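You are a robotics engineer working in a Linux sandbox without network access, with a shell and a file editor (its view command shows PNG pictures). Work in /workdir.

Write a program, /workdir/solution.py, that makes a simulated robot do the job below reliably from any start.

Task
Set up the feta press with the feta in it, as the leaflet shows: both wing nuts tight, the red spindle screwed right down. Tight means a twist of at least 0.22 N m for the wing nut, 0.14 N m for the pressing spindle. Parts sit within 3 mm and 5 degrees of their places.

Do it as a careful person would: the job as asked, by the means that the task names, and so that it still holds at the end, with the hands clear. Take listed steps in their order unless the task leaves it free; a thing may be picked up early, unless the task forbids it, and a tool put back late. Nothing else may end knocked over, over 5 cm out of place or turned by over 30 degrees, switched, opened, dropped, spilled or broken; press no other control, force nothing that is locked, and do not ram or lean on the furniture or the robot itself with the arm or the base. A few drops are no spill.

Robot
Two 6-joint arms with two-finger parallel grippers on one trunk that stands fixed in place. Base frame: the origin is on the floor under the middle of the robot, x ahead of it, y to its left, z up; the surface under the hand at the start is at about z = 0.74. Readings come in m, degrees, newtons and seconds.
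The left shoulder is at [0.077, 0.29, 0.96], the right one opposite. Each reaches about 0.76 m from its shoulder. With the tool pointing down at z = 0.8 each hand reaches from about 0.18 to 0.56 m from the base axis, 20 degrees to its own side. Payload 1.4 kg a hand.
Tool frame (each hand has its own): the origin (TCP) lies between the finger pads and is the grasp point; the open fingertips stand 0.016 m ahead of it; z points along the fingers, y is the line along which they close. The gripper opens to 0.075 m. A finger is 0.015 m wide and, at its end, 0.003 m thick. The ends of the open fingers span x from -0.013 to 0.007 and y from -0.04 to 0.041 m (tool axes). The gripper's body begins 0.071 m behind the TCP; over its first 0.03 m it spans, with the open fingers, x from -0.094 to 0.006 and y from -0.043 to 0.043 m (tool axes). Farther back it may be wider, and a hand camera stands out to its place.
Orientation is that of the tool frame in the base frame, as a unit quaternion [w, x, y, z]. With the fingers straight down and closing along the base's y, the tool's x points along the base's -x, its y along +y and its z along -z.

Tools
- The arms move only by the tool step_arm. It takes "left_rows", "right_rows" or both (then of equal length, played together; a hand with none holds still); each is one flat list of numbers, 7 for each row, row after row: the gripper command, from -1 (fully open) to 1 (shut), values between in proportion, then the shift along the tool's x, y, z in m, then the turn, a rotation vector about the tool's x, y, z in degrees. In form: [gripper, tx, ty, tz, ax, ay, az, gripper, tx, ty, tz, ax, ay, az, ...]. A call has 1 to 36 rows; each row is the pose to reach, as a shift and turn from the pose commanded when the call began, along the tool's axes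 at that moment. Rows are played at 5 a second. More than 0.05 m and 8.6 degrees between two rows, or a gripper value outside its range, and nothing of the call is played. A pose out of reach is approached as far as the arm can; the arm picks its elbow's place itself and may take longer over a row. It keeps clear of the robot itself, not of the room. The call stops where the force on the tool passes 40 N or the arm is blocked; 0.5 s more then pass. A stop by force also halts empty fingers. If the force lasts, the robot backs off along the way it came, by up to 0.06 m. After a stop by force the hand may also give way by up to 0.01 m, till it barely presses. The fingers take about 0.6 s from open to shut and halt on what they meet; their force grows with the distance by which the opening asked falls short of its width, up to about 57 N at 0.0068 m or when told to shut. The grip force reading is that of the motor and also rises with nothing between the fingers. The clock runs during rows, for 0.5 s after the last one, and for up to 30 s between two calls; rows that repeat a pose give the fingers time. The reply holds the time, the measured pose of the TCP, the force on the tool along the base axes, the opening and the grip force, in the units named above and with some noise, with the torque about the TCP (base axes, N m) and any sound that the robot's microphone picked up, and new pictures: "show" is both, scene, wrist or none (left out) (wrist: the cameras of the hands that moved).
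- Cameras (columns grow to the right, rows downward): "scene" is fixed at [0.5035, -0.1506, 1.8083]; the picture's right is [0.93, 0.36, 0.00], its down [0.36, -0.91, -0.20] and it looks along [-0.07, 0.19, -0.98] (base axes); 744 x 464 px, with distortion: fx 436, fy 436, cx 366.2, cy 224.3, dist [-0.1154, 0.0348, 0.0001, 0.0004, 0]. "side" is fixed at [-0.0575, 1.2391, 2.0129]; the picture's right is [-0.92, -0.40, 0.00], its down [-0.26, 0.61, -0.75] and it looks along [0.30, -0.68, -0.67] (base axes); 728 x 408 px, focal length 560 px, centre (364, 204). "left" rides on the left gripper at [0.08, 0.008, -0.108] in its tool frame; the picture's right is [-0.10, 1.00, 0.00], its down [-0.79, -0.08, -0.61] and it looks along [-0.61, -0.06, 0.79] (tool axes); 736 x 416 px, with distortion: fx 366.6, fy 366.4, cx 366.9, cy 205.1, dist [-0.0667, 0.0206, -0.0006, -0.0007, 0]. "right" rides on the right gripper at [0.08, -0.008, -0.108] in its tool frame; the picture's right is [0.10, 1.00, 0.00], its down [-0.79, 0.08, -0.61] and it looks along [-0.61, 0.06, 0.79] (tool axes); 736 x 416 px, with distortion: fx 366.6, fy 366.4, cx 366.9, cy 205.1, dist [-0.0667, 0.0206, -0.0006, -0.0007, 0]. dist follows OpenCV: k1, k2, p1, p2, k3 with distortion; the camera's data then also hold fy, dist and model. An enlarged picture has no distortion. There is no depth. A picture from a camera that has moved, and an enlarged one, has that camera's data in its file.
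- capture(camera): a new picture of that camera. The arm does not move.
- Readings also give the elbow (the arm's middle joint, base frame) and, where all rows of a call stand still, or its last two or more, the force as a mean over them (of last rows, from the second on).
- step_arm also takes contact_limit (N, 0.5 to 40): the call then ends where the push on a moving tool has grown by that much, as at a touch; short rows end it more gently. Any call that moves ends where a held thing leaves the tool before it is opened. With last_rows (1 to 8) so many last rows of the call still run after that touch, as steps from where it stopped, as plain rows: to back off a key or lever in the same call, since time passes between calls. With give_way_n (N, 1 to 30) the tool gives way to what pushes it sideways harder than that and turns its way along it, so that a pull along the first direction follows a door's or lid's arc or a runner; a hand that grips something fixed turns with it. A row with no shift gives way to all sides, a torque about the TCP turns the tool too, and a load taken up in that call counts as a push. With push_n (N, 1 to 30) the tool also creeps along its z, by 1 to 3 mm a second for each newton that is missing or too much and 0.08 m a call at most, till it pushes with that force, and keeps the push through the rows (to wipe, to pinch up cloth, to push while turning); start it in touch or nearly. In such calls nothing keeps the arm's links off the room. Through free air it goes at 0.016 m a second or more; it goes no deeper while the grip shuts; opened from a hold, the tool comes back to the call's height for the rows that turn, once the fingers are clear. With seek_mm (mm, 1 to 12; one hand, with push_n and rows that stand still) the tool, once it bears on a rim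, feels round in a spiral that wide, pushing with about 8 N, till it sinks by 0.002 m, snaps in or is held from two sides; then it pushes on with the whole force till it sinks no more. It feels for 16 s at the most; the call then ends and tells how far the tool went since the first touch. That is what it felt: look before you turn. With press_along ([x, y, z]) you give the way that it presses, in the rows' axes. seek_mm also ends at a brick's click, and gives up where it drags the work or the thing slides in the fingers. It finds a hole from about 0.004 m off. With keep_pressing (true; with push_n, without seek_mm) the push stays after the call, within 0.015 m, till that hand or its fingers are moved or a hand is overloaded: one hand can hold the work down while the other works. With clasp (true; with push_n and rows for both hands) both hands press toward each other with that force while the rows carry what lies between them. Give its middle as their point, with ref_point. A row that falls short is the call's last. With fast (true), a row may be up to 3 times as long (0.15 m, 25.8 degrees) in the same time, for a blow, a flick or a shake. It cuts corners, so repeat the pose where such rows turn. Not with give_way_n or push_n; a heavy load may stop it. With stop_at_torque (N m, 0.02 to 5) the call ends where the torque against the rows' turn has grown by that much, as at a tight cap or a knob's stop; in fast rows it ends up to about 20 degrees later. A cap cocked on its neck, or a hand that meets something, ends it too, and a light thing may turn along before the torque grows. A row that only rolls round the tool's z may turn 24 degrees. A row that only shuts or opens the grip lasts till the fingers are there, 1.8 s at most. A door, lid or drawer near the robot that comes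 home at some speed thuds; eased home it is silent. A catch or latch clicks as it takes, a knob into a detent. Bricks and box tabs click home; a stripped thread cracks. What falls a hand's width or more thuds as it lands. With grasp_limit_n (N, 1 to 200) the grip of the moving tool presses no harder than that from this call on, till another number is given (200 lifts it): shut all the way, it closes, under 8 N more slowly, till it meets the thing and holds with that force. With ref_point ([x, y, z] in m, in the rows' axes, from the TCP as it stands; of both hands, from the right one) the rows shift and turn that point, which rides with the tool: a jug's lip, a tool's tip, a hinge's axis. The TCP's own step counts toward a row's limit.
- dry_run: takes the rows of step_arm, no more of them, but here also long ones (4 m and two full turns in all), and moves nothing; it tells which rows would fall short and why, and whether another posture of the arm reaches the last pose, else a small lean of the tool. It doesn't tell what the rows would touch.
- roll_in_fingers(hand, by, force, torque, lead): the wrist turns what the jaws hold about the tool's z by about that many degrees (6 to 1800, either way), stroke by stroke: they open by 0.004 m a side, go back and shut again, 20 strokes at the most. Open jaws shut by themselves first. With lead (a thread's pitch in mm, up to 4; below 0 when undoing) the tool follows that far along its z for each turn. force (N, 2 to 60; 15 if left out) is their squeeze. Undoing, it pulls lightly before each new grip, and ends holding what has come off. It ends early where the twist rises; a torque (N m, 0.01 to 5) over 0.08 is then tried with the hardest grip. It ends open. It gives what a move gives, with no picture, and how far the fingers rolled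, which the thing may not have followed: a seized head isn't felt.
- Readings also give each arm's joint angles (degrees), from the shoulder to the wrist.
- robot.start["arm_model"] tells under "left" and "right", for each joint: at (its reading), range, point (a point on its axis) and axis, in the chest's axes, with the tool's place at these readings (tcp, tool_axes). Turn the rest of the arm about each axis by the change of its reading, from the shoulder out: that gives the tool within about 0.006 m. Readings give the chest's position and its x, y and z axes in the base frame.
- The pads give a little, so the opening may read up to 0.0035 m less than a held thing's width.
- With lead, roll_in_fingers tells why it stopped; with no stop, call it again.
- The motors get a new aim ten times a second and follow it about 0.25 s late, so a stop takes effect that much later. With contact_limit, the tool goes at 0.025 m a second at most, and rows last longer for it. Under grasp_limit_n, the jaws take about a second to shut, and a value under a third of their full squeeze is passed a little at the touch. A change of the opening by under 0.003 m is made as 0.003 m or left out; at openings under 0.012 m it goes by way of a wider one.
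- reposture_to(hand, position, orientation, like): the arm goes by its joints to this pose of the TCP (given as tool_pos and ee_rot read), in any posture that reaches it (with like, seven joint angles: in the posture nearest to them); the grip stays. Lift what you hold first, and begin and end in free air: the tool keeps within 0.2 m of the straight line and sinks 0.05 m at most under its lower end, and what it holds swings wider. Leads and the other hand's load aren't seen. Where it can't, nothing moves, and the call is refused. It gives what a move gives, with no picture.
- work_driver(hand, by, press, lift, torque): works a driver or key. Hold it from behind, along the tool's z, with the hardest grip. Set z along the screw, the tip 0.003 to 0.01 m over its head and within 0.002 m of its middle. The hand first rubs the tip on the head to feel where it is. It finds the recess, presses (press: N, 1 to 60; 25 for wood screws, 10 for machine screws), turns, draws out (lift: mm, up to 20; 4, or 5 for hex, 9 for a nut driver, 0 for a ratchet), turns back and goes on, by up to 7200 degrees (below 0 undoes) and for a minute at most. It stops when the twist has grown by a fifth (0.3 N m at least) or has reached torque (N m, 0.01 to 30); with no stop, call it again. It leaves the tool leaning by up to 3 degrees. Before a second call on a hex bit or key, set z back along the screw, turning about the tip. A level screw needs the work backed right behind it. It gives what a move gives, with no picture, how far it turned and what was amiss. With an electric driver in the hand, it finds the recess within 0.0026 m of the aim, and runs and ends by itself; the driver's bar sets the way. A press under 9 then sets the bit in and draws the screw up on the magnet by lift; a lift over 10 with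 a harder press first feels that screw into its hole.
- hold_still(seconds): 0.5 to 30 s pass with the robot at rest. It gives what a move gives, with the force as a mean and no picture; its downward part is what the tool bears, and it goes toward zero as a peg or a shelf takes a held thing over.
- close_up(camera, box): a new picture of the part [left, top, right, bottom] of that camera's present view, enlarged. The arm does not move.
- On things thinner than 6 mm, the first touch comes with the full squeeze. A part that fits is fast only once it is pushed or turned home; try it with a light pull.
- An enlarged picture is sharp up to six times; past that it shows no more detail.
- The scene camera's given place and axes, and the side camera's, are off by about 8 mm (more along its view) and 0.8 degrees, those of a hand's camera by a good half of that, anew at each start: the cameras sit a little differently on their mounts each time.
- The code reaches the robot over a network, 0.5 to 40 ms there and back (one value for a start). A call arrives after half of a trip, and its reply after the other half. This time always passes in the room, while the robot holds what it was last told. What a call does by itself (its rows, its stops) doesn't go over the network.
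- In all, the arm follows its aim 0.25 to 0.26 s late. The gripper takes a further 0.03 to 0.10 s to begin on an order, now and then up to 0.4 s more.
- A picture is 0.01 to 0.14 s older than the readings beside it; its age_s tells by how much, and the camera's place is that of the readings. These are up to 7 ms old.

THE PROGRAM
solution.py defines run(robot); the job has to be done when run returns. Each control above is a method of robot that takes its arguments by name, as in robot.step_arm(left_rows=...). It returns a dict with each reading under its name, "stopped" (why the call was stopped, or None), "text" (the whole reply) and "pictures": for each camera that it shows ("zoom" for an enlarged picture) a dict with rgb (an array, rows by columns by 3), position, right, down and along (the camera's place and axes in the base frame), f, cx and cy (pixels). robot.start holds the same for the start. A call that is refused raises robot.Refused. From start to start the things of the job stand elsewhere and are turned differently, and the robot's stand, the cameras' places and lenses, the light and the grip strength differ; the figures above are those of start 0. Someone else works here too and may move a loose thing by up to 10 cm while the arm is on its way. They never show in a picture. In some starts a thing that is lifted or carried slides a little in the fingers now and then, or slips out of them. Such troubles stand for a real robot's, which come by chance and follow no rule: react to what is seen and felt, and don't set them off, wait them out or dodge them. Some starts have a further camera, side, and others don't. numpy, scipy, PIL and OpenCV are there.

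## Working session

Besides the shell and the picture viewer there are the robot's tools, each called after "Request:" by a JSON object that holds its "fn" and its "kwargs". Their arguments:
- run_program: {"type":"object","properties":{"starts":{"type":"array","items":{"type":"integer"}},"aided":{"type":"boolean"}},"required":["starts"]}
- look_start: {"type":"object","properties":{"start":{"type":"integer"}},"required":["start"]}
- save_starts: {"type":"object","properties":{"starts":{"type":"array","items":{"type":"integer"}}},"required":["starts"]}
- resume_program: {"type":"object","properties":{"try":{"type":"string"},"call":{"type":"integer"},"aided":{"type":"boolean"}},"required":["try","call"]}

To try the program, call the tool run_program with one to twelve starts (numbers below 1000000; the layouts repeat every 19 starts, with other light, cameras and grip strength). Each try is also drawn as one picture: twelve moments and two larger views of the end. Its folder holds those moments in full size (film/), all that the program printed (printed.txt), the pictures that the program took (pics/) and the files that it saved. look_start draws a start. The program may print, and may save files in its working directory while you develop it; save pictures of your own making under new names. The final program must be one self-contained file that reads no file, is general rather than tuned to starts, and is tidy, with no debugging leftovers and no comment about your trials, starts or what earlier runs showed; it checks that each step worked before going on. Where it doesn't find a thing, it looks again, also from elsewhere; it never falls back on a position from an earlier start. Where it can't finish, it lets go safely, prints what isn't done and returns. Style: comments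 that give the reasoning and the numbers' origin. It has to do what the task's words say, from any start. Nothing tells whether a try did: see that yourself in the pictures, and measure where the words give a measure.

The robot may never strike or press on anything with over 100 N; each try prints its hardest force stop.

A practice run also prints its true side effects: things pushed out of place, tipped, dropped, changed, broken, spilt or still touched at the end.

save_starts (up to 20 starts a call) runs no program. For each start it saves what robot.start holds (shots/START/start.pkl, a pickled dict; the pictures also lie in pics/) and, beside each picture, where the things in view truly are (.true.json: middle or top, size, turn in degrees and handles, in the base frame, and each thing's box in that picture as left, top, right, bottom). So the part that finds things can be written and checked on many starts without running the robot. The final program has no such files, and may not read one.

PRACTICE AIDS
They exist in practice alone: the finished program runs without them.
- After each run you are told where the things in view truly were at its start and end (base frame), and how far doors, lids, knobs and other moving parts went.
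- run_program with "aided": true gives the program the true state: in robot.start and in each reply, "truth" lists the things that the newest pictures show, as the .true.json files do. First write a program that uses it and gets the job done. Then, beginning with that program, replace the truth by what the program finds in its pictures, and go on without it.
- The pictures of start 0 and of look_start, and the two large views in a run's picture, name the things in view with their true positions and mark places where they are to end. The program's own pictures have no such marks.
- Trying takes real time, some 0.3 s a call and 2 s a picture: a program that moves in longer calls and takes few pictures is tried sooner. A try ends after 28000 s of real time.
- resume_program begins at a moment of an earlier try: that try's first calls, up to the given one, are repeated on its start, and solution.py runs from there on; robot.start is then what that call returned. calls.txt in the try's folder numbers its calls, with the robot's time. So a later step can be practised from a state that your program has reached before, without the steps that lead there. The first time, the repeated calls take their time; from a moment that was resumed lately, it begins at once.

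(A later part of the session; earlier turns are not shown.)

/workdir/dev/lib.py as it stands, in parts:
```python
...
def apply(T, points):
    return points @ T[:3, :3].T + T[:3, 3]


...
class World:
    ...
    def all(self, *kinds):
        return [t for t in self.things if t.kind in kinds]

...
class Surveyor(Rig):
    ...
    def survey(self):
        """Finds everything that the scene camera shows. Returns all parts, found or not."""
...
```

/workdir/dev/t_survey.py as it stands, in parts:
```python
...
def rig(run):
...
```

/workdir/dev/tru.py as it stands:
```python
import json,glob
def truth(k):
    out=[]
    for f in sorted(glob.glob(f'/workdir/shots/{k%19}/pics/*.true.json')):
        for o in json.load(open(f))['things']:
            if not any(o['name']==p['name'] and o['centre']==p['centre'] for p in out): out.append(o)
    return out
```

```bash
cd /workdir/dev/src; cat p85_screw.py p90_job.py; cat ../dv.py
```

```text
# --------------------------------------------------------------------------------------
# Screwing
# --------------------------------------------------------------------------------------
class Thread:
    """In mm: pitch; the height on the base at which the part meets its thread, and at which it is down;
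    the height and width of the pinch on it. first, period: the turns (degrees) of the fingers round it
    at which they fit. torque: where to stop (N m). slant: the most that the tool may lean as it is set on."""

    def __init__(self, pitch, mouth, home, pinch, width, first, period, torque, slant):
        self.pitch, self.mouth, self.home, self.width = np.array([pitch, mouth, home, width]) * MM
        self.torque, self.slant = torque, slant
        # The wrist lies 44 mm beside the fingers. Leaning towards the camera brings it over the thread, which saves reach.
        turns = [rot(Z, yaw) @ DOWN @ rot(Y, -lean) for yaw in range(first, first + 360, period) for lean in (0, 8, 16)]
        self.grasps = np.array([pose(pinch * MM * Z - 11 * MM * R[:, 2], R) for R in turns])


# The torques are half as much again as asked for, and short of the 0.55 N m that turn the whole press.
# A nut's hub creeps in the pads till a wing bears on a finger, 16 degrees on; half of that is given ahead.
THREADS = {"nut": Thread(1.25, 134, 124.8, 9.5, 17, -8, 180, 0.33, 35), "spindle": Thread(4, 124.8, 104, 56, 42.3, 0, 60, 0.22, 62)}
CLEAR_OF_WINGS = 0.06  # the opening for turning back round a nut (42 mm) or the knob (47 mm)
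NOTCH = 6  # degrees a row; the torque stop acts 0.25 s late, by when this adds 0.1 N m


def screwed(centre, degrees, sink=0.0):
    """A clockwise turn, as seen from above, about the vertical through centre."""
    return pose(centre - sink * Z, rot(Z, -degrees)) @ pose(-centre)


def arcs(arm, centre, tools, margin=4):
    """By how many degrees the arm can screw on from each tool pose; below zero, it can't get there."""
    free = leeway(arm.aims(np.array([screwed(centre, NOTCH * k) @ tools for k in range(35)]))) > margin
    return NOTCH * (np.cumprod(free, 0).sum(0) - 1)


class Fitter(Hauler):
    def turn(self, arm, centre, T, angles, pitch=0.0, **options):
        """Leads the tool through T, screwed on by each of the angles."""
        readings = [forward(arm.hand, arm.aim(screwed(centre, a, pitch * a / 360) @ T))[0] for a in angles]
        return self.play(arm, readings + readings[-1:], **options)

    def stroke(self, arm, thing, side, **options):
        """Screws the held part on as far as the arm goes, and lets go of it. Tells whether it has met the torque."""
        world, thread = self.world, THREADS[thing.kind]
        centre = apply(world.base.T, np.array([side * ROD_X, 0, thread.mouth]))
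        angles = np.arange(NOTCH, max(arcs(arm, centre, arm.T[None], margin=0)[0], NOTCH) + 1, NOTCH)
        clear = Relief(world).gripper_lack(np.array([screwed(centre, a) @ arm.T for a in angles]), CLEAR_OF_WINGS) < MARGINS[0]
        stopped = self.turn(arm, centre, arm.T, angles[:max(np.cumprod(clear).sum(), 1)], thread.pitch, **options)
        on_base = inv(world.base.T) @ thing.T
        world.reset(thing, world.base.T @ pose((side * ROD_X, 0, on_base[2, 3]), rot(Z, yaw_of(on_base))), spread((0.2, 0.2, 1), (0.3, 0.3, 4)), world.base)
        world.loosen(world.base, NUDGED)
        arm.held = None
        self.jaws(arm, CLEAR_OF_WINGS)
        return "torque" in (stopped or "")

    def start_thread(self, thing, side):
        """Sets the part on its thread and gives it a first turn under a light push."""
        thread, relief = THREADS[thing.kind], Relief(self.world, [thing])

        def suits(arm, seat, grasps):
            arc = np.zeros(len(grasps))
            upright = -grasps[:, 2, 2] > np.cos(thread.slant * DEG)
            arc[upright] = arcs(arm, seat.T[:3, 3], seat.T @ grasps[upright])
            for a in (35, 70):
                k = np.flatnonzero(arc >= 70)
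                arc[k] *= relief.gripper_lack(screwed(seat.T[:3, 3], a) @ seat.T @ grasps[k], CLEAR_OF_WINGS) < 0
            return np.where(arc >= 70, (np.maximum(180 - arc, 0) / 90) ** 2, np.inf)

        seats = [Seat(self.world.base, pose((side * ROD_X, 0, thread.mouth), rot(Z, yaw)), suits=suits) for yaw in range(0, 360, 15)]
        arm, seat = self.fetch(thing, seats)

        def entered(sought):
            """The thread's tapered start takes it in by 2.5 mm. What has felt round and is still in the middle is in, too."""
            aside, above, _ = misfit(thing, seat)
            return above < -1.3 * MM or (sought and aside < 1.3 * MM and above < 1.3 * MM)

        for aside in ASIDES:
            self.line_up(arm, seat, HOVER, aside)
            self.feel(arm, moved(arm.T, up=-misfit(thing, seat)[1] - 11 * MM), 4)
            sought = not entered(False)
            if sought:
                self.seek(arm)
            self.check_aim(arm, seat)
            if entered(sought):
                break
            self.move(arm, moved(arm.T, up=HOVER))
        else:
            raise Trouble(f"the {thing.kind} doesn't find its thread")
        self.world.tie(thing, self.world.base, seat.T, spread((1, 1, 1000), 90))
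        self.stroke(arm, thing, side, push_n=3)
        self.move(arm, moved(arm.T, back=BACK_OFF))

    def next_grip(self, thing, busy):
        """The arm and grasp that allow the longest stroke; the busy arm and an upright tool are preferred."""
        thread = THREADS[thing.kind]
        tools = thing.T @ thread.grasps
        clear = Relief(self.world, [thing]).gripper_lack(tools, CLEAR_OF_WINGS) < MARGINS[0]
        arc = np.array([arcs(arm, thing.T[:3, 3], tools) for arm in self.arms]) * clear
        worth = np.minimum(arc, 190) - 500 * (1 + thread.grasps[:, 2, 2]) + 60 * np.array([[arm is busy] for arm in self.arms])
        arm, k = np.unravel_index(np.where(arc >= 2 * NOTCH, worth, -np.inf).argmax(), arc.shape)
        if arc[arm, k] < 2 * NOTCH:
            raise Trouble(f"the {thing.kind} is out of reach for turning")
        return self.arms[arm], thread.grasps[k]

    def screw_down(self, thing, side):
        """Turns the part stroke by stroke, till it has met the torque in two strokes running."""
        thread, busy, stops = THREADS[thing.kind], None, 0
        for _ in range(int((thread.mouth - thread.home) / thread.pitch * 3) + 8):
            arm, grasp = self.next_grip(thing, busy)
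            if arm is busy:
                T = thing.T @ grasp
                back = wrap(yaw_of(T[:, 1:]) - yaw_of(arm.T[:, 1:]) - 100) + 100
                self.turn(arm, thing.T[:3, 3], T, [*np.linspace(back, 0, int(abs(back) / 15) + 2), 0, 0], fast=True)  # and time to settle
                self.find_in_place(arm, thing)
                self.steer(arm, thing.T @ grasp)
            else:
                if busy:
                    self.move(busy, moved(busy.T, back=BACK_OFF))
                self.approach(arm, thing, grasp, CLEAR_OF_WINGS - WIDE)
            busy, height = arm, thing.local[2, 3]
            self.grip(arm, thing, thread.width, 60)
            self.world.attach(thing, arm, STILL)
            push = {"push_n": 3} if height > thread.mouth - 4.5 * MM else {}  # the thread may not have caught yet
            stops = stops + 1 if self.stroke(arm, thing, side, stop_at_torque=thread.torque, **push) else 0
            if stops == 2:
                break
        self.move(arm, moved(arm.T, back=BACK_OFF))
        self.find_in_place(arm, thing)
        high = thing.local[2, 3] - thread.home
        if stops < 2 or high > 2.5 * MM:
            raise Trouble(f"the {thing.kind} is {high / MM:.0f} mm from down and {'stuck' if stops else 'not tight'}")

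    def find_in_place(self, arm, thing):
        """Measures a part on its thread, which may not have followed the fingers all the way."""
        picture = self.snap(arm)
        self.check_press(picture, arm.camera, thing)
        if not self.look_at(arm, thing, STILL, SCREWED, picture=picture):
            raise Lost(thing, "isn't on its thread")


# --------------------------------------------------------------------------------------
# The job
# --------------------------------------------------------------------------------------
# In the leaflet's order. For each kind, in mm: what guides it, its height on that, how far above that
# its guides begin, from how high it may be let go, and how far off the base's middle it may end.
STACK = {"tray": ("base", 25, 5.7, 2, 2.3), "drain": ("base", 28, 14.6, 5, 2), "mould": ("base", 34, 21.5, 2, 2),
         "feta": ("mould", 0, 55, 36, 12), "plate": ("mould", 40.3, 14.7, 2, 3), "tube": ("base", 25, 109, 10, 3), "bar": ("base", 111, 23, 3, 3)}


STEPS_OF_LEAFLET = [("tray", 0), ("drain", 0), ("mould", 0), ("feta", 0), ("plate", 0), ("tube", 1), ("tube", -1), ("bar", 0),
                    ("nut", 1), ("nut", -1), ("spindle", 0)]  # with the side, for what goes on a rod


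class Job(Fitter):
    def __init__(self, robot):
        super().__init__(robot)
        self.undone, self.loose = list(STEPS_OF_LEAFLET), []

    def seats_for(self, thing, side):
        guide, *sizes = STACK[thing.kind]
        height, entry, fall, within = np.array(sizes) * MM
        return [Seat(self.world.all(guide)[0], pose((side * ROD_X, 0, height), rot(Z, yaw)), entry, fall, within)
                for yaw in range(0, 360, 30 if side else 180)]

    def stack(self, thing, side):
        seats = self.seats_for(thing, side)
        seat = next((seat for seat in seats if thing.parent is self.world.base and sits(thing, seat)), None)
        if seat is None:
            arm, seat = self.fetch(thing, seats)
            self.insert(arm, seat)
            self.release(arm, seat)
        if not sits(thing, seat):
            aside, above, turn = misfit(thing, seat)
            raise Trouble(f"the {thing.kind} sits {aside / MM:.1f} mm aside, {above / MM:.1f} mm high and {turn:.1f} degrees askew")
        if thing.kind == "feta":
            self.world.reset(thing, seat.T, spread(1, 1), self.world.base)

    def mount(self, thing, side):
        if thing not in self.world.things:
            self.find_again(thing)
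        self.bring_within_reach()
        if thing.kind in STACK:
            return self.stack(thing, side)
        if not on_thread(thing):
            self.start_thread(thing, side)
        self.screw_down(thing, side)

    def centre_mould(self):
        """The feta and the plate may have pushed the mould aside on their way in, and with their own play in it
        would then be 3 mm off. They follow it back."""
        mould = self.world.all("mould")[0]
        seat = min(self.seats_for(mould, 0), key=lambda seat: stray(mould, seat.T))
        for _ in range(3):
            leg = misfit(mould, seat)[0] > 1.3 * MM and next_leg(self.world, mould, [seat])
            if not leg:
                break
            arm, grasp, width, _ = leg
            if not arm.held:
                self.take(arm, mould, grasp, width, lift=3 * MM)
            self.stir(mould)
            self.line_up(arm, seat, 1.5 * MM)
            self.release(arm, seat)

    def over_press(self, thing):
        """Whether this is a part that is believed to be on the base."""
        base = self.world.base
        at = apply(inv(base.T) @ thing.T, thing.shape.middle)
        return thing is not base and thing in self.world.things and (np.abs(at[:2]) < base.shape.points.max(0)[:2]).all()

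    def find_on_press(self, thing):
        """Looks from two sides whether the thing is on the press: dropped into its place, where it was believed
        to be, or anywhere."""
        world, base, (kind, side) = self.world, self.world.base, self.undone[0]
        arm = min((arm for arm in self.arms if not arm.held), key=lambda arm: np.linalg.norm(HIP[arm.hand] - base.T[:3, 3]))
        guesses = [(inv(base.T) @ thing.T, spread(10, 12))] * int(self.over_press(thing))
        if guesses and thing.kind == kind in STACK:
            seat = min(self.seats_for(thing, side), key=lambda seat: stray(thing, seat.T))
            guesses.insert(0, (inv(base.T) @ seat.T, spread(6, 14 if kind == "feta" else 3)))
        for roll in (-60, 60):
            picture, (x, y) = self.look_over_press(arm, roll, thing), base.T[:2, 3]
            for guess, slack in guesses:
                world.reset(thing, base.T @ guess, spread(1, 2), base)
                if self.look_at(arm, thing, STILL, slack, picture=picture):
                    return True
            if self.discover(thing, picture, arm.camera, (x - 0.14, x + 0.14, y - 0.14, y + 0.14), on=base):
                return True
        return False

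    def find_again(self, thing, wary=False):
        """Finds a lost thing. What has moved it may have moved others as well. wary: the scene camera may have
        mistaken something for it, so only a close look counts."""
        world, near = self.world, thing.T[:3, 3]
        if self.over_press(thing) and self.find_on_press(thing):
            return
        picture = self.take_stock(thing)
        if not ((not wary and self.discover(thing, picture, world.scene)) or self.search(thing, near)
                or (thing is not world.base and self.find_on_press(thing))):
            raise Lost(thing, "isn't to be found")

    def recover(self, trouble, again):
        """again: whether the last tries have failed too; then a load is put down, to be taken anew."""
        lost = getattr(trouble, "thing", None)
        for arm in self.arms:
            if arm.held and (arm.held is lost or again):
                self.shed(arm)
        if isinstance(trouble, Blocked):
            self.take_stock()
        if lost:
            self.find_again(lost, again)

    def persist(self, step, *arguments, tries=15):
        """Runs a step till it works, putting right between the tries what can be put right."""
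        trouble = None
        for k in range(tries):
            try:
                if trouble:
                    self.recover(trouble, k % 3 == 0)
                return step(*arguments)
            except Trouble as error:
                trouble = error
        raise trouble

    def prepare(self):
        self.loose = [thing for thing in self.persist(self.survey, tries=2) if thing is not self.world.base]
        for arm in self.arms:
            self.persist(self.calibrate, arm)
        for thing in self.loose:  # what hasn't been seen yet may stand in the fingers' way
            if thing not in self.world.things:
                self.persist(self.search, thing, thing.T[:3, 3])
        for spindle in self.world.all("spindle"):
            if not self.world.all("holder"):
                self.persist(self.look_for, Thing(self.world, "holder", spindle.T, LYING), spindle.T[:3, 3])

    def assemble(self):
        while self.undone:
            kind, side = self.undone[0]
            thing = max((t for t in self.loose if t.kind == kind), key=lambda t: t in self.world.things)
            self.persist(self.mount, thing, side)
            if kind == "plate":
                self.persist(self.centre_mould)
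            self.loose.remove(thing)
            self.undone.pop(0)

    def stand_clear(self):
        for arm in self.arms:
            if arm.held:
                self.shed(arm)
        for arm in self.arms:
            self.park(arm)


def run(robot):
    job = Job(robot)
    try:
        job.prepare()
        job.assemble()
        print("The press is set up.")
    except Trouble as trouble:
        print(f"Stopped, since {trouble}. Not done: {', '.join(kind for kind, _ in job.undone)}.")
    try:
        job.persist(job.stand_clear, tries=3)
    except Trouble as trouble:
        print(f"The hands may not be clear, since {trouble}.")
"""Development wrapper: logging, truth, checkpoints."""
import sys,os,time,pickle,glob,traceback,functools
import lib
from lib import *
np.set_printoptions(suppress=True,linewidth=220,precision=1)
KIND={'press base':'base','drip tray':'tray','drain plate':'drain','cheese mould':'mould','feta block':'feta','pressing plate':'plate','spacer tube':'tube','cross bar':'bar','wing nut':'nut','pressing spindle':'spindle','green prep board':'green board','white prep board':'white board'}
S=dict(n=0,t=0,f=None,pic=0,depth=0)
def log(*a):
    if S['f'] is None: S['f']=open('log.txt','w',buffering=1)
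    print('%4d %6.1f'%(S['n'],S['t'])+' '*S['depth'],*a,file=S['f'])
def mm(d): return np.r_[d[:3]/MM,d[3:]/DEG]
def overlay(w,pic,cam,name,things=None,scale=1):
    im=pic.rgb[:,:,::-1].copy()
    for t in things or w.things:
        if t.shape is None or (things is None and t.kind in('cradle','peg')): continue
        s=Sight(pic,cam.T,t.shape,t.T,w.blockers(t,cam))
        if len(s.edge):
            for u in s.pixels: cv2.circle(im,(int(u[0]*16),int(u[1]*16)),12,(255,0,255),-1,cv2.LINE_AA,4)
    os.makedirs('ov',exist_ok=True); cv2.imwrite('ov/'+name+'.jpg',cv2.resize(im,None,fx=scale,fy=scale,interpolation=cv2.INTER_AREA))
def patch(cls,name):
    def deco(f):
        old=getattr(cls,name)
        @functools.wraps(old)
        def new(*a,**k): return f(old,*a,**k)
        setattr(cls,name,new)
    return deco
@patch(Rig,'call')
def _(old,s,control,**a):
    S['n']+=1; before={x.hand:x.read for x in s.arms}
    try: r=old(s,control,**a)
    except Exception as e:
        log('REFUSED',control,e); raise
    S['t']=r.get('time_s',S['t']); S['last']=r
    if 'truth' in r and r['truth']: S['truth']=r['truth']
    if control not in('capture','close_up'):
        with open('moves.pkl','ab') as f: pickle.dump((S['n'],control,a,before,{k:v for k,v in r.items() if k not in('pictures','truth')}),f)
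        hs=[h for h in HANDS if h+'_rows' in a] or [a.get('hand','left')]
        for h in hs:
            arm=s.world.arms[h]; o={k:v for k,v in a.items() if not k.endswith('rows')}
            log(control[:4],h[0],len(a.get(h+'_rows',[]))//7,o or '','p',arm.T[:3,3]/MM,'q',arm.q.round().astype(int),'w%.1f g%.0f'%(arm.width/MM,arm.squeeze),'F',r.get(h+'_mean force',r[h+'_wrist_force']),'M',r[h+'_torque'],('STOP '+str(r['stopped']).replace('the force on the tool changed by as much as was asked','touch')[:110]) if r['stopped'] else '')
        extra=[l for l in r['text'].split('\n') if not l.startswith(('time_s','left_','right_','chest','truth','left joints allow','right joints allow','stopped in row')) and l.strip()]
        if extra: log('   text:',' | '.join(extra)[:500])
    return r
FITS=[]
@patch(Fit,'__init__')
def _(old,s,*a,**k):
    old(s,*a,**k); FITS.append(s); del FITS[:-5]
@patch(Rig,'measure')
def _(old,s,thing,picture,camera,*slacks,**kw):
    FITS.clear(); w=s.world; T0=inv(camera.T)@thing.T; L0=thing.T; r=old(s,thing,picture,camera,*slacks,**kw)
    if r is not None:
        d=gap(L0,thing.T if False else camera.T@T0); d=gap(camera.T@T0,thing.T); c=np.sqrt(np.diag(w.doubt(thing,camera)))
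        log('  see',thing.kind,camera.kind,'f%d'%picture.f[0],r,' '.join('[%.2f %.2f n%d]'%(f.support,f.tint,len(f.sight.edge)) for f in FITS),'d',mm(d),'sd',mm(c))
        if S.get('ov',1) and (slacks or r is False) and camera.kind!='scene': overlay(w,picture,camera,'%04d_%s'%(S['n'],thing.kind.replace(' ','')),[thing])
    elif slacks: log('  see',thing.kind,'out of sight')
    return r
@patch(Rig,'steer')
def _(old,s,arm,T,within=MM):
    old(s,arm,T,within); log('  steer miss',mm(gap(T,arm.T)))
@patch(Rig,'route')
def _(old,s,arm,goal):
    t=time.process_time(); r=old(s,arm,goal); log('  route rows',len(r),'cpu %.1f'%(time.process_time()-t)); return r
def trace(cls,*names):
    for name in names:
        def f(old,s,*a,name=name,**k):
            log('>>',name,*[getattr(x,'kind',None) or getattr(x,'hand','') for x in a]); S['depth']+=1
            try: return old(s,*a,**k)
            except Trouble as e:
                log('!!',name,e); raise
            finally: S['depth']-=1
        patch(cls,name)(f)
trace(Hands,'take','hover','insert','release','shed','set_down','line_up'); trace(Surveyor,'calibrate','survey','search'); trace(Job,'find_again')
@patch(lib,'next_leg')
def _(old,world,thing,seats,known=()):
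    t=time.process_time(); r=old(world,thing,seats,known)
    if r: log('leg',thing.kind,r[0].hand,'grasp',r[1][:3,3]/MM,'z',r[1][:3,2].round(2).tolist(),'y',r[1][:3,1].round(2).tolist(),'direct' if r[3] in seats else 'via %s'%(r[3].T[:3,3]/MM),'cpu %.1f'%(time.process_time()-t))
    return r
def compare(w,truth):
    out=[]
    for t in w.things:
        c=apply(t.T,t.shape.middle); e=[c-o['centre'] for o in truth if KIND.get(o['name'])==t.kind]
        if e: out.append('%s %s'%(t.kind,(min(e,key=np.linalg.norm)/MM).round().astype(int)))
    return ' '.join(out)
def save(rig,name):
    r=rig.robot; rig.robot=None; pickle.dump((rig,S['n']),open('ck_%s.pkl'%name,'wb')); rig.robot=r; log('CHECKPOINT',name,'after call',S['n'])
def resume(robot):
    """the checkpoint whose time and readings match robot.start"""
    if robot.start['time_s']==0: return None,None
    k=os.getcwd().split('start')[-1]; best=None
    for f in sorted(glob.glob('/workdir/runs/*_start%s/ck_*.pkl'%k),reverse=True):
        try: rig,n=pickle.load(open(f,'rb'))
        except Exception: continue
        e=max(np.linalg.norm(a.read[:3,3]-robot.start[a.hand+'_tool_pos']) for a in rig.arms)+abs(getattr(rig,'_t',0)-robot.start['time_s'])*1e-4
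        if best is None or e<best[0]-1e-7: best=e,rig,n,f
    e,rig,n,f=best
    for t in rig.world.members:
        if getattr(t,'kind',None) in SHAPES: t.shape=SHAPES[t.kind]
        if not hasattr(t,'tried'): t.tried=[]
    rig.robot=robot; S['n']=n; log('resumed',f,e); return rig,f.split('ck_')[-1][:-4]
_save=save
def save(rig,name): rig._t=S['t']; _save(rig,name)
trace(Job,'stack','recover','centre_mould')
def report(R):
    w=R.world; b=w.base
    return ' '.join('%s%s'%(t.kind[:3],np.r_[t.local[:3,3]/MM,wrap(yaw_of(t.local),180)].round(1).tolist()) for t in w.things if t.parent is b)
trace(Fitter,'start_thread','screw_down')
@patch(Fitter,'stroke')
def _(old,s,arm,thing,side,**k):
    q=arm.q[5]; r=old(s,arm,thing,side,**k); log('### stroke roll %.0f..%.0f lean %.0f z %.1f'%(q,arm.q[5],angle_between(arm.T[:3,2],-Z),thing.local[2,3]/MM),r); return r
trace(Hauler,'drag'); trace(Job,'find_on_press'); trace(Surveyor,'take_stock')
@patch(lib,'plan_drag')
def _(old,world):
    r=old(world); log('plan_drag',r[0].hand,'grasp',r[1][:3,3]/MM,'z',r[1][:3,2].round(2).tolist(),'from',world.base.T[:2,3]/MM,'%.0f'%yaw_of(world.base.T),'to',r[3][-1][:2,3]/MM,'%.0f'%yaw_of(r[3][-1]),'stretch %.3f'%stretch(*flat(r[3][-1]))); return r
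@patch(Job,'persist')
def _(old,s,step,*a,**k):
    name=step.__name__
    if name=='mount' and not S.get('first'): save(s,'%s%s'%(a[0].kind,a[1] or ''))
    S['first']=False
    if name=='mount' and S.get('until')==a[0].kind: raise Trouble('(until)')
    return old(s,step,*a,**k)
@patch(Job,'recover')
def _(old,s,trouble,again):
    S.setdefault('troubles',[]).append('%d:%s'%(S['n'],str(trouble).replace('the ','')[:42])); log('TROUBLE',trouble); return old(s,trouble,again)
@patch(Hands,'check_aim')
def _(old,s,arm,seat):
    old(s,arm,seat); log('  aim',mm(gap(seat.T,arm.held.T)),'stray %.1f'%(stray(arm.held,seat.T)/MM),'infingers',mm(gap(getattr(arm,'_g',arm.held.local),arm.held.local)))
@patch(Hands,'take')
def _(old,s,arm,thing,grasp,width,**k):
    arm._g=inv(grasp); old(s,arm,thing,grasp,width,**k); log('  taken',mm(gap(arm._g,thing.local)))
def true_stack():
    ts=S.get('truth') or []; b=[o for o in ts if o['name']=='press base']
    if not b: return ''
    b=b[0]; R=rot(Z,-b['yaw'])
    return ' '.join('%s%s%+.0f'%(KIND[o['name']][:3],(R@(np.array(o['centre'])-[*b['centre'][:2],TABLE])/MM).round(1).tolist(),wrap(o['yaw']-b['yaw'],180)) for o in ts if o['name'] in KIND and o is not b and np.hypot(*(np.array(o['centre'])-b['centre'])[:2])<0.1)
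@patch(Hands,'release')
def _(old,s,arm,seat):
    old(s,arm,seat)
    if seat.on: log('EST',report(s)); log('TRU',true_stack())
@patch(Surveyor,'survey')
def _(old,s):
    r=old(s); log('FOUND',' '.join('%s%s'%(t.kind,(apply(t.T,t.shape.middle)/MM).round().astype(int).tolist()) for t in s.world.things)); return r
def main(robot,until=None):
    R,name=resume(robot); S['until']=until; t0=time.time()
    try:
        if R is None: R=Job(robot); R.prepare()
        else: S['first']=True
        R.assemble(); print('DONE',end=' ')
    except Trouble as e: print('GAVE UP',R.undone[0],e); log('GAVE UP',e)
    except Exception as e: print('CRASH',repr(e)); log(traceback.format_exc()[-1500:])
    try: R.persist(R.stand_clear,tries=3)
    except Exception as e: print('CLEAR',repr(e)); log(traceback.format_exc()[-1500:])
    log('END',report(R)); import resource; print('real %.0f cpu %.0f rss %d'%(time.time()-t0,time.process_time(),resource.getrusage(0).ru_maxrss/1024),S.get('troubles',''))
```

```bash
cd /workdir/dev; cat t_survey.py; ls ../runs | tr '\n' ' '; cat off.py
```

```text
"""replays the survey pictures of runs"""
from off import *
from tru import truth
from dv import KIND
import time,os
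def shot(f):
    d=json.load(open(f[:-4]+'.json')); d['rgb']=np.array(Image.open(f).convert('RGB')); return d
def rig(run):
    k=int(run.split('start')[1]); st=pickle.load(open(f'/workdir/shots/{k%19}/start.pkl','rb')); P=pics(run)
    st['pictures']={os.path.basename(f)[4:-4]:shot(f) for f in P if os.path.basename(f).startswith('000')}
    class Robot: start=st
    J=Job(Robot); i=[n for n,f in enumerate(P) if f.endswith('scene.png')][1]; zs=[]
    for f in P[i+1:]:
        if not f.endswith('zoom.png'): break
        zs.append(shot(f))
    for a in J.arms: a.q=PARKED[a.hand]; a.correct(0)
    J.overview=lambda:(Picture(shot(P[i])),mosaic(zs)); J.search=lambda *a:False
    return J,k
if __name__=='__main__':
  for run in sys.argv[1:]:
    J,k=rig(run); t0=time.time(); J.survey(); w=J.world; T=truth(k); out=[]
    ref=[o for o in T if o['name']=='press base'][0]['centre']-apply(w.base.T,w.base.shape.middle)
    for o in T:
        kind=KIND.get(o['name'])
        if kind and 'board' not in kind:
            e=min([np.linalg.norm((apply(t.T,t.shape.middle)+ref-o['centre'])[:2])/MM for t in w.all(kind)]+[999])
            if e>8: out.append('%s %.0f'%(kind,e))
    g=w.all('green board')
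    print(run,k%19,'miss',out,'n',len(w.things),'holder',[(apply(inv(g[0].T),t.T[:3,3])/MM).round() for t in w.all('holder')],'lying' if w.all('spindle')[0].T[2,2]<.5 else '','boards',len(w.all('green board','white board')),'%.0fs'%(time.time()-t0),flush=True)
001_start0 003_start0 004_start0 004_start4 005_start0 006_start0 007_start0 007_start12 007_start14 007_start17 007_start18 007_start2 007_start5 007_start7 008_start15 008_start17 008_start2 008_start8 009_start8 010_start15 010_start8 011_start15 012_start2 013_start2 014_start8 015_start8 016_start8 017_start8 018_start0 018_start12 018_start18 018_start8 019_start15 019_start8 020_start15 020_start8 021_start8 022_start8 023_start8 024_start8 025_start8 026_start8 027_start8 028_start8 029_start8 030_start19 030_start20 030_start25 030_start29 030_start30 030_start33 031_start19 031_start25 031_start31 031_start33 032_start22 032_start28 032_start38 032_start44 032_start48 032_start52 033_start52 034_start52 035_start57 035_start58 035_start60 035_start63 035_start66 035_start67 035_start70 035_start71 035_start73 035_start74 036_start60 036_start73 037_start78 037_start80 037_start81 037_start83 037_start84 037_start85 037_start87 037_start89 037_start90 037_start92 """offline helpers"""
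from lib import *
import lib,pickle,json,glob,sys
from PIL import Image
np.set_printoptions(suppress=True,linewidth=220,precision=2)
def mm(d): return np.r_[d[:3]/MM,d[3:]/DEG]
def pics(run): return sorted(glob.glob(f'/workdir/runs/{run}/pics/*.png'))
def pic(f):
    d=json.load(open(f[:-4]+'.json')); d['rgb']=np.array(Image.open(f).convert('RGB')); return Picture(d)
def ck(run,name):
    rig=pickle.load(open(f'/workdir/runs/{run}/ck_{name}.pkl','rb'))[0]
    for t in rig.world.things: t.shape=SHAPES[t.kind]
    return rig
def draw(p,sights,box=None,k=3):
    im=cv2.resize(p.rgb[:,:,::-1],None,fx=k,fy=k,interpolation=cv2.INTER_CUBIC)
    for s in sights:
        for u in s.pixels: cv2.circle(im,(int((u[0]+.5)*k*16-8),int((u[1]+.5)*k*16-8)),20,(255,0,255),-1,cv2.LINE_AA,4)
    return im if box is None else im[box[1]*k:box[3]*k,box[0]*k:box[2]*k]
def moves(run):
    mv={}; f=open(f'/workdir/runs/{run}/moves.pkl','rb')
    while True:
        try: m=pickle.load(f); mv[m[0]]=m
        except EOFError: return mv
def by_call(run):
    """picture file of each capture call (whole runs only)"""
    mv=moves(run); P=[p for p in sorted(pics(run),key=lambda p:int(p.split('/')[-1].split('_')[0])) if not p.split('/')[-1].startswith('000')]
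    return mv,dict(zip([n for n in range(1,max(mv)+200) if n not in mv],P))
def shot(f):
    d=json.load(open(f[:-4]+'.json')); d['rgb']=np.array(Image.open(f).convert('RGB')); return d
```

```bash
cd /workdir/dev/src; cat p60_plan.py
```

```text
# --------------------------------------------------------------------------------------
# Room for the gripper: a map of heights, widened by three margins
# --------------------------------------------------------------------------------------
MARGINS = np.array([1.5, 4.5, 9]) * MM  # for fingertips, fingers and everything farther back


def probes_of(shape, spacing):
    """Points that leave no wider gap on the surface, so that no rod can pass between them."""
    points = np.vstack([shape.points, shape.cloud])
    kept, away = [], np.full(len(points), np.inf)
    while away.max() > spacing:
        kept.append(away.argmax())
        away = np.minimum(away, np.linalg.norm(points - points[kept[-1]], axis=1))
    return points[kept]


FINGER_PROBES, PALM_PROBES = np.vstack([FINGERS[1].points[FINGERS[1].points[:, 2] > 0], probes_of(FINGERS[1], 7.5 * MM)]), probes_of(PALM, 11 * MM)
PROBES = np.vstack([FINGER_PROBES, FINGER_PROBES * [1, -1, 1], PALM_PROBES]).astype("f4")
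PROBE_SIDE = np.repeat([1, -1, 0], [len(FINGER_PROBES), len(FINGER_PROBES), len(PALM_PROBES)]).astype("f4")
PROBE_LEVEL = np.digitize(-PROBES[:, 2], [5 * MM, 35 * MM])
# The robot's own shoulder beam, arm bases and mast.
TRUNK = Shape([(block((-76, 168), (-440, 440), (810, 852)), "black"), (cylinder(50, 850, 1500), "black")] +
              [(cylinder(65, 850, 1000, (60, y)), "black") for y in (-300, 300)], step=200)


class Relief:
    CORNER, CELL, CELLS = np.array([-0.05, -0.7]), 1.5 * MM, (700, 1000)

    def __init__(self, world, without=()):
        self.height = np.full(self.CELLS, TABLE, "f4")
        self.add(TRUNK, np.eye(4))
        for thing in world.things:
            if thing not in without and not isinstance(thing.parent, Arm):
                self.add(thing.shape, thing.T)
        discs = [cv2.getStructuringElement(cv2.MORPH_ELLIPSE, (2 * round(m / self.CELL) + 1,) * 2) for m in MARGINS]
        self.widened = np.array([cv2.dilate(self.height, disc) + m for disc, m in zip(discs, MARGINS)], "f4")

    def add(self, shape, T):
        for corners, planes in zip(shape.corners, shape.planes):
            corners, normals = apply(T, corners), planes[:, :3] @ T[:3, :3].T
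            cells = (corners[:, :2] - self.CORNER) / self.CELL
            low, high = np.clip([cells.min(0), cells.max(0) + 2], 0, self.CELLS).astype(int)
            if (high > low).all():
                inside = np.zeros(high - low, "u1")
                cv2.fillConvexPoly(inside, cv2.convexHull(np.round((cells - low)[:, ::-1] * 16).astype("i4")), 1, shift=4)
                x, y = (self.CORNER[k] + self.CELL * np.arange(low[k], high[k]) for k in (0, 1))
                top = np.full(high - low, corners[:, 2].max())
                for n, d in zip(normals, planes[:, 3] - normals @ T[:3, 3]):
                    if n[2] > 0.3:
                        top = np.minimum(top, -(d + n[0] * x[:, None] + n[1] * y) / n[2])
                part = self.height[low[0]:high[0], low[1]:high[1]]
                part[:] = np.where(inside, np.maximum(part, top), part)

    def cells(self, points):
        at = np.clip(((points[..., :2] - self.CORNER.astype("f4")) / self.CELL + 0.5).astype("i4"), 0, np.array(self.CELLS, "i4") - 1)
        return at[..., 0] * self.CELLS[1] + at[..., 1]

    def tops(self, points):
        """The greatest height within 4.5 mm of each point."""
        return self.widened[1].take(self.cells(points)) - MARGINS[1]

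    def lack(self, points, level):
        """How far the points (last axis but one) would have to rise to be clear; below zero they are."""
        return (self.widened.take(self.cells(points) + level * self.height.size) - points[..., 2]).max(-1)

    def gripper_lack(self, tools, widths, level=PROBE_LEVEL):
        tools = tools.astype("f4")
        points = PROBES @ tools[:, :3, :3].transpose(0, 2, 1) + tools[:, None, :3, 3]
        points += (np.reshape(widths, (-1, 1)).astype("f4") / 2 * PROBE_SIDE)[..., None] * tools[:, None, :3, 1]
        return self.lack(points, level)


# --------------------------------------------------------------------------------------
# Grasps
# --------------------------------------------------------------------------------------
def around(step=15):
    return [rot(Z, a) @ X for a in range(0, 180, step)]


# For each kind: middle of the pinch (mm), closing axis, width (mm), how far the tips go past it (mm), cost.
PINCHES = {
    "base": [((x, 0, 45), axis, 8, 6, 0) for x in (-88, 88) for axis in around()],
    "tray": [((x, y, 12), Y, 2.6, 6, abs(x) / 50) for x in (-22, 0, 22) for y in (-46, 46)] +
            [((x, y, 12), X, 2.6, 6, 0.6 + abs(y) / 50) for x in (-68.6, 68.6) for y in (-24, 0, 24)],
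    "drain": [((x, y, z), X, 7.9, 6, abs(y) / 20 + (z > 18) * 0.4) for x in (-60.5, 60.5) for y in (-5, 0, 5) for z in (17, 21)] +
             [((x, 0, 20), Y, 28, 6, 0) for x in (-60, 60)],
    "mould": [((0, 0, 44), Y, 66, 8, 0)] + [((0, y, 46), Y, 3.5, 8, 0.4) for y in (-31.2, 31.2)] +
             [((x, y, 46), X, 3.5, 8, 0.8 + abs(y) / 50) for x in (-53.7, 53.7) for y in (-14, 0, 14)],
    "feta": [((x, 0, 33), Y, 55, 5, abs(x) / 5) for x in (-22, 0, 22)],  # off its middle only if it is stuck aslant
    "plate": [((0, 0, 23), axis, 25.8, 6, 0) for axis in around()],
    "tube": [((0, 0, 75), axis, 17.8, 7, 0) for axis in around()] + [((0, 0, z), X, 17.8, 2.5, 0.5) for z in (75, 55)],
    # Squeezed across its diagonal, the bar can be reached by a leaning tool, though it sits less firmly.
    # The lower fingertip then comes within 1 mm of the board, unless the pinch is shallower.
    "bar": [((x, 0, 9), rot(X, a) @ Y, 32 * np.cos(a * DEG) + 13.8 * np.sin(abs(a) * DEG), 6 + abs(a) / 8, abs(x) / 40 + abs(a) / 14)
            for x in (-28, -14, 0, 14, 28) for a in (-32, -24, -12, 0, 12, 24, 32)] +
           [((x, 0, 9), rot(X, a) @ Y, 34.8, 6.5, abs(x) / 40 + 3.5) for x in (-14, 0, 14) for a in (-24, 24)],
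    # By its wing tips (aslant if it has rolled onto one of them), or by its hub.
    "nut": [((0, 0, 16.5), rot(Z, a) @ X, 41.6 - abs(a) / 18, 4, 0.2 + abs(a) / 40) for a in (-18, 0, 18)] + [((0, 0, 8), Y, 17, 5, 0)],
    "spindle": [((0, 0, 56), axis, 42.3, 7, 0) for axis in around(60) @ rot(Z, 30)] +
               [((0, 0, 56), axis, 47, 7, 0.4) for axis in around(60)] + [((0, 0, 31), axis, 10.8, 7, 0.3) for axis in around(30)],
}
SQUEEZE = {"feta": 7, "base": 20, "tray": 30, "mould": 30, "tube": 30}  # N, for what is soft, thin or only guided; else all there is
WIDE, NARROW = 14 * MM, 7 * MM  # by how much the jaws stand open beyond the pinch
BACK_OFF, LIFT, HOVER = 40 * MM, 26 * MM, 7 * MM  # LIFT clears the pegs, cradles and holder
REGRIP = 1.5  # the cost of putting a thing down on the way; leaning the tool by 50 degrees costs 1


def opened(width, by):
    """Under 12 mm the jaws would go by way of a wider opening."""
    return np.clip(width + by, 12.5 * MM, OPEN)


def clears(tool, opening, cloud, margin):
    """Whether the fingers keep the margin from all points, and the palm 5 mm."""
    return all(part.depth(apply(inv(where), cloud)).max() < -(5 * MM if part is PALM else margin) for part, where in gripper(tool, min(opening, OPEN)))


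@functools.cache
def grasps_of(kind):
    """Tool poses in a thing's frame, each pinch from all sides and either way round; their widths and costs."""
    rows, cloud = [], SHAPES[kind].cloud
    for at, axis, width, past, cost in PINCHES[kind]:
        for y, lean in itertools.product((axis, -np.asarray(axis)), np.arange(-105, 106, 7.5 if kind == "nut" else 15)):
            z = rot(y, lean) @ unit(-Z + y * y[2])
            T = pose(np.array(at) * MM + (past - 16) * MM * z, np.c_[np.cross(y, z), y, z])
            if all(clears(T, width * MM + by, cloud, 0.8 * MM) for by in (NARROW / 2, WIDE)):
                rows.append((T, width * MM, cost))
    return [np.array(column) for column in zip(*rows)]


def moved(tools, up=0.0, back=0.0):
    tools = tools.copy()
    tools[..., :3, 3] -= back * tools[..., :3, 2]
    tools[..., 2, 3] += up
    return tools


def strain(arm, tools, rise):
    """The cost of working at these tool poses, of backing off from them and of rising by rise. A camera
    that looks far from straight down sees little of what lies under the fingers."""
    room = np.min([leeway(arm.aims(T)) for T in (tools, moved(tools, up=rise), moved(tools, back=BACK_OFF))], 0)
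    lean, gaze = (np.arccos(np.clip(-tools[..., 2, :3] @ way, -1, 1)) / DEG for way in (Z, arm.camera.local[:3, 2]))
    return np.where(room > 0, np.maximum(1 - room / 12, 0) ** 2 * 1.5 + (lean / 50) ** 2 + (np.maximum(gaze - 45, 0) / 35) ** 2, np.inf)


def way_in(relief, tools, openings):
    """By how much the gripper would have to rise to come clear along its own axis to each pose."""
    return np.max([relief.gripper_lack(moved(tools, back=back), openings) for back in (0, BACK_OFF / 2, BACK_OFF)], 0)


def take_costs(arm, relief, tools, widths, costs):
    """Adds to the costs that of taking hold at each tool pose."""
    costs = costs + strain(arm, tools, LIFT)
    k = np.flatnonzero(np.isfinite(costs))
    for by, allowed, extra in [(WIDE, 0, 0.7), (NARROW, 0, 2), (NARROW, MARGINS[0], np.inf)]:
        k = k[way_in(relief, tools[k], opened(widths[k], by)) > allowed]
        costs[k] += extra
    return costs


def put_costs(arm, relief, tools, widths, costs, seat, spare=MARGINS[0]):
    """Adds to the costs that of letting go at each tool pose, or as far above it as the seat allows."""
    arrivals = [leeway(arm.aims(leant(arm.hand, moved(tools, up=seat.clear), lean))) > 0 for lean in (0, 8, 16)]
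    costs = costs + strain(arm, tools, seat.entry + 2 * HOVER) + np.select(arrivals, [0, 0.3, 1], np.inf)
    k = np.flatnonzero(np.isfinite(costs))
    lack = way_in(relief, tools[k], opened(widths[k], NARROW)).clip(0)
    costs[k] += np.where(lack <= seat.fall + spare, lack / 0.02 + 2 * (lack > seat.fall), np.inf)
    return costs


class Seat:
    """Where a thing is to be let go on another (None: in the room). entry: how far above that it meets
    what guides it; fall: from how far above that it may be let go if the fingers lack room; within:
    how far off to the side it may end; suits: adds costs for the grasps that won't do; ends: where it
    comes to rest, if it is let go tipped."""

    def __init__(self, on, local, entry=0.0, fall=0.0, within=np.inf, suits=None, ends=None):
        self.on, self.local, self.entry, self.fall, self.within, self.suits = on, local, entry, fall, within, suits
        self.ends = local if ends is None else ends

    @property
    def T(self):
        return self.local if self.on is None else self.on.T @ self.local

    @property
    def clear(self):
        """How high above the seat a load arrives: on the press, over its rods, in case it has been moved."""
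        return max(self.entry + 25 * MM, TABLE + ROD_TOP + 12 * MM - self.T[2, 3] if self.on else 0)


def free_seats(world, relief, thing, near, count):
    """Level places on and between the boards where a thing can be put down for a new grip; more of them
    near the points near, and turned as it is now. A nut rights itself from a tip of up to 44 degrees."""
    rng, shape, kind = np.random.default_rng(), thing.shape, thing.kind
    boards = np.array([board.T[:2, 3] for board in world.all("green board", "white board")] or [near[0][:2]])
    low, high = boards.min(0) - (0.17, 0.12), boards.max(0) + (0.17, 0.12)
    low[0] = max(low[0], world.edge + 0.03)
    ways = [(rest, 0) for rest, _ in RESTS[kind][:1]] + [(UPRIGHT, tip) for tip in ([-24, -12, 12, 24] if kind == "nut" else [])]
    seats = []
    for _ in range(40 * count):
        at = near[rng.integers(len(near))][:2] + rng.normal(size=2) * rng.uniform(0.04, 0.2)
        (rest, tip), turn = ways[rng.integers(len(ways))], rot(Z, yaw_of(thing.T) + rng.choice([20, 180]) * rng.normal())
        points = np.r_[at, 0] + (shape.cloud - shape.middle) @ (turn @ rest).T
        heights = relief.height.take(relief.cells(np.vstack([points + 10 * MM * way for way in (X, -X, Y, -Y)])))
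        if np.ptp(heights) < 2 * MM and heights[0] < TABLE + 1.5 * BOARD and ((points[:, :2] > low) & (points[:, :2] < high)).all():
            rests = pose(np.r_[at, heights.mean() - points[:, 2].min()] - turn @ rest @ shape.middle, turn @ rest)
            edge = pose(-np.sign(tip) * HUB * Y)
            frail = kind in ("feta", "tube") or (kind == "nut" and rest is UPRIGHT)  # would dent or topple
            fall = 2 if frail else 15 if kind == "bar" else 8  # mm; a slanting finger ends 12 mm below the bar
            seats.append(Seat(None, rests @ edge @ pose(R=rot(X, tip)) @ inv(edge), fall=fall * MM, ends=rests))
            if len(seats) == count:
                break
    return seats


def next_leg(world, thing, seats, known=()):
    """The arm, grasp and seat of the first leg of the best way to bring a thing to one of the seats.
    Where one grip can't do it well, the way leads over one or two places on the table, new or known."""
    arms, (grasps, widths, own) = list(world.arms.values()), grasps_of(thing.kind)
    relief, holder = Relief(world, [thing]), thing.parent if thing.parent in arms else None
    for tried in thing.tried:  # what has failed once may well fail again
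        own = own + 0.6 * (np.linalg.norm((grasps - tried)[:, :3, 2:] * [1, 30], axis=(1, 2)) < 0.4) * (np.abs(grasps[:, :3, 1] @ tried[:3, 1]) > 0.93)
    if holder:
        grasps, widths, own = np.vstack([grasps, [inv(thing.local)]]), np.r_[widths, holder.width], np.r_[own, np.inf]

    def taking(T, among):
        return np.array([take_costs(arm, relief, T @ grasps, widths, np.where(ok, own, np.inf)) for arm, ok in zip(arms, among)])

    def putting(seat, among):
        return np.array([put_costs(arm, relief, seat.T @ grasps, widths, np.where(ok, 0.0, np.inf) + (seat.suits(arm, seat, grasps) if seat.suits else 0), seat)
                         for arm, ok in zip(arms, among)])

    every = np.ones((2, len(grasps)), bool)
    first, last = taking(thing.T, every & (not holder)), np.array([putting(seat, every) for seat in seats])
    if holder:
        first[arms.index(holder), -1] = 0
    totals, stops = first + last, list(seats)
    for twice in (False, True):
        if totals.min() < (2 * REGRIP + 5 if twice else REGRIP + 1.5):
            break
        places = free_seats(world, relief, thing, [thing.T[:3, 3], seats[0].T[:3, 3]], 300) + list(known)
        if not places:
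            break
        down = np.array([putting(place, twice | np.isfinite(first)) for place in places]) + REGRIP
        up = np.array([taking(place.ends, twice | np.isfinite(last).any(0)) for place in places])
        onward = (up + last.min(0)).min((1, 2))
        if twice:
            onward = (up + (down + onward[:, None, None]).min(0)).min((1, 2))
        totals, stops = np.concatenate([totals, first + down + onward[:, None, None]]), stops + places
    if not np.isfinite(totals.min()):
        return None
    stop, arm, k = np.unravel_index(totals.argmin(), totals.shape)
    return arms[arm], grasps[k], widths[k], stops[stop]
```

```bash
cd /workdir/dev; export PYTHONPATH=.:$PYTHONPATH; cat > /tmp/fs.py <<'E'
from t_survey import *
import lib
old=lib.scan
def scan(world,picture,camera,kind,*a,**k):
    r=old(world,picture,camera,kind,*a,**k)
    if kind in('feta','nut','tray'):
        seen=[];o=[]
        for f in r:
            p=apply(f.T,f.sight.shape.middle)
            if all(np.linalg.norm(p-q)>0.025 for q in seen):
                seen.append(p); o.append('%.2f/%.2f/%.2f'%(f.support,f.tint,f.sight.share))
        print('   ',kind,o[:3],end='')
    return r
lib.scan=scan
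for run in sys.argv[1:]:
    J,k=rig(run); print(run,end=''); J.survey(); print(flush=True)
E
(python3 /tmp/fs.py 035_start{57,58,60,63,66,67,70,71,73,74} > /tmp/fs1.txt 2>&1 &) ; python3 /tmp/fs.py 037_start{78,80,81,83,84,85,87,89,90,92} > /tmp/fs2.txt 2>&1; sleep 20; cat /tmp/fs1.txt /tmp/fs2.txt | tr -d "'"
```

```text
035_start57    tray [0.76/1.00/1.00, 0.53/1.00/1.00, 0.46/1.00/1.00]    feta [0.82/1.00/1.00, 0.52/0.93/0.85, 0.46/0.96/1.00]    nut [0.81/1.00/1.00, 0.78/1.00/1.00, 0.50/0.29/0.25]    nut [0.78/1.00/1.00, 0.52/0.00/0.26, 0.53/0.00/0.15]
035_start58    tray [0.75/1.00/1.00, 0.49/0.98/1.00, 0.45/1.00/1.00]    feta [0.81/1.00/1.00, 0.55/1.00/0.94, 0.54/0.94/0.95]    nut [0.78/1.00/1.00, 0.72/1.00/1.00, 0.54/0.61/0.40]    nut [0.72/1.00/1.00, 0.54/0.63/0.40, 0.53/0.45/0.36]
035_start60    tray [0.77/0.99/1.00, 0.54/1.00/0.96, 0.56/0.96/1.00]    feta [0.83/1.00/1.00, 0.59/0.73/1.00, 0.44/0.91/1.00]    nut [0.76/1.00/1.00, 0.72/1.00/1.00, 0.53/0.36/0.41]    nut [0.72/1.00/1.00, 0.63/0.82/0.41, 0.55/0.46/0.43]
035_start63    tray [0.68/1.00/1.00, 0.48/0.97/1.00, 0.48/0.98/0.88]    feta [0.87/1.00/1.00, 0.83/0.92/0.47, 0.59/0.96/0.99]    nut [0.77/1.00/1.00, 0.77/1.00/1.00, 0.42/0.44/0.44]    nut [0.77/1.00/1.00, 0.53/0.77/0.36, 0.32/0.25/0.34]
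035_start66    tray [0.74/1.00/1.00, 0.56/1.00/0.70, 0.54/1.00/0.78]    feta [0.77/1.00/1.00, 0.46/0.96/1.00, 0.45/0.94/0.77]    nut [0.81/0.89/1.00, 0.78/0.99/1.00, 0.53/0.66/0.71]    nut [0.77/0.99/1.00, 0.53/0.66/0.71, 0.72/0.96/0.22]
035_start67    tray [0.71/1.00/1.00, 0.48/1.00/0.95, 0.48/0.89/0.82]    feta [0.85/1.00/1.00, 0.58/0.92/1.00, 0.51/0.97/1.00]    nut [0.82/0.98/1.00, 0.78/0.99/1.00, 0.52/0.11/0.40]    nut [0.78/0.99/1.00, 0.52/0.19/0.39, 0.46/0.31/0.29]
035_start70    tray [0.74/1.00/1.00, 0.54/0.99/0.97, 0.49/0.99/0.89]    feta [0.86/1.00/1.00, 0.61/0.96/1.00, 0.60/1.00/0.83]    nut [0.80/1.00/1.00, 0.78/1.00/1.00, 0.59/0.66/0.59]    nut [0.78/1.00/1.00, 0.59/0.86/0.52, 0.52/0.42/0.41]
035_start71    tray [0.72/1.00/1.00, 0.50/0.99/0.62, 0.48/0.97/0.89]    feta [0.81/1.00/1.00, 0.66/0.82/0.51, 0.83/0.48/0.48]    nut [0.84/0.95/1.00, 0.75/0.99/1.00, 0.51/0.55/0.31]    nut [0.75/0.99/1.00, 0.52/0.55/0.32, 0.52/0.44/0.30]
035_start73    tray [0.75/1.00/1.00, 0.50/1.00/1.00, 0.46/1.00/1.00]    feta [0.86/0.99/1.00, 0.51/0.60/0.84, 0.50/0.50/0.73]    nut [0.79/1.00/1.00, 0.74/0.55/1.00, 0.57/0.62/0.39]    nut [0.74/0.55/1.00, 0.57/0.88/0.39, 0.60/0.08/0.43]
035_start74    tray [0.77/1.00/1.00, 0.51/1.00/1.00, 0.46/1.00/1.00]    feta [0.84/0.99/1.00, 0.60/0.91/0.66, 0.50/1.00/1.00]    nut [0.81/0.99/1.00, 0.77/0.96/1.00]    nut [0.77/0.96/1.00, 0.44/0.00/0.27]
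037_start78    tray [0.72/1.00/1.00, 0.57/1.00/1.00, 0.55/0.98/0.97]    feta [0.81/1.00/1.00, 0.57/0.99/1.00, 0.50/0.95/0.85]    nut [0.75/1.00/1.00, 0.76/0.90/1.00, 0.00/0.00/0.10]    nut [0.77/0.90/1.00, 0.39/0.33/0.16, 0.00/0.00/0.11]
037_start80    tray [0.75/0.98/1.00, 0.51/0.99/0.97, 0.49/0.98/1.00]    feta [0.83/0.99/1.00, 0.40/0.92/1.00, 0.43/0.78/1.00]    nut [0.81/1.00/1.00, 0.74/0.98/1.00, 0.63/0.67/0.19]    nut [0.74/0.98/1.00, 0.56/0.60/0.34, 0.63/0.67/0.19]
037_start81    tray [0.64/1.00/1.00, 0.60/1.00/0.56, 0.55/1.00/0.57]    feta [0.74/0.99/1.00, 0.57/1.00/1.00, 0.60/0.99/0.60]    nut [0.76/0.97/1.00, 0.79/0.87/1.00, 0.59/0.69/0.37]    nut [0.79/0.87/1.00, 0.54/0.85/0.15, 0.59/0.33/0.12]
037_start83    tray [0.71/1.00/1.00, 0.54/1.00/1.00, 0.53/0.97/1.00]    feta [0.82/1.00/1.00, 0.84/0.93/0.48, 0.82/0.92/0.48]    nut [0.76/1.00/1.00, 0.73/0.95/1.00, 0.61/1.00/0.42]    nut [0.74/1.00/1.00, 0.62/0.75/0.44, 0.61/0.21/0.45]
037_start84    tray [0.75/1.00/1.00, 0.55/1.00/0.96, 0.52/1.00/1.00]    feta [0.82/1.00/1.00, 0.46/0.95/0.81, 0.43/0.95/1.00]    nut [0.78/1.00/1.00, 0.77/0.99/1.00, 0.49/0.51/0.47]    nut [0.77/0.99/1.00, 0.53/0.61/0.41, 0.69/0.95/0.19]
037_start85    tray [0.72/1.00/1.00, 0.52/0.97/1.00, 0.44/1.00/0.95]    feta [0.85/0.72/1.00, 0.52/0.89/1.00, 0.48/0.80/0.96]    nut [0.75/0.91/1.00, 0.71/0.54/1.00, 0.43/0.09/0.50]    nut [0.71/0.54/1.00, 0.43/0.05/0.56, 0.50/0.15/0.37]
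037_start87    tray [0.73/1.00/1.00, 0.56/0.98/0.98, 0.54/1.00/0.88]    feta [0.82/1.00/1.00, 0.61/0.95/0.83, 0.55/0.95/1.00]    nut [0.81/0.95/1.00, 0.80/0.97/1.00, 0.79/0.97/0.11]    nut [0.80/0.99/1.00, 0.79/0.97/0.11, 0.75/1.00/0.09]
037_start89    tray [0.76/1.00/1.00, 0.49/1.00/0.90, 0.50/0.85/0.97]    feta [0.84/0.99/1.00, 0.46/0.80/1.00, 0.42/0.90/1.00]    nut [0.80/0.99/1.00, 0.79/0.99/1.00, 0.50/0.45/0.65]    nut [0.79/0.99/1.00, 0.59/0.41/0.64, 0.52/0.12/0.59]
037_start90    tray [0.71/0.97/1.00, 0.52/0.99/1.00, 0.49/0.99/0.95]    feta [0.83/0.90/1.00, 0.55/0.99/1.00, 0.57/0.47/1.00]    nut [0.64/0.90/1.00, 0.58/0.93/1.00, 0.63/0.88/0.29]    nut [0.57/0.94/1.00, 0.63/0.85/0.28, 0.71/0.41/0.07]
037_start92    tray [0.75/1.00/1.00, 0.51/1.00/1.00, 0.46/0.92/1.00]    feta [0.85/1.00/1.00, 0.72/0.93/0.49, 0.54/0.99/1.00]    nut [0.78/0.98/1.00, 0.79/0.91/1.00, 0.56/0.56/0.40]    nut [0.79/0.90/1.00, 0.56/0.53/0.42, 0.51/0.48/0.23]
```

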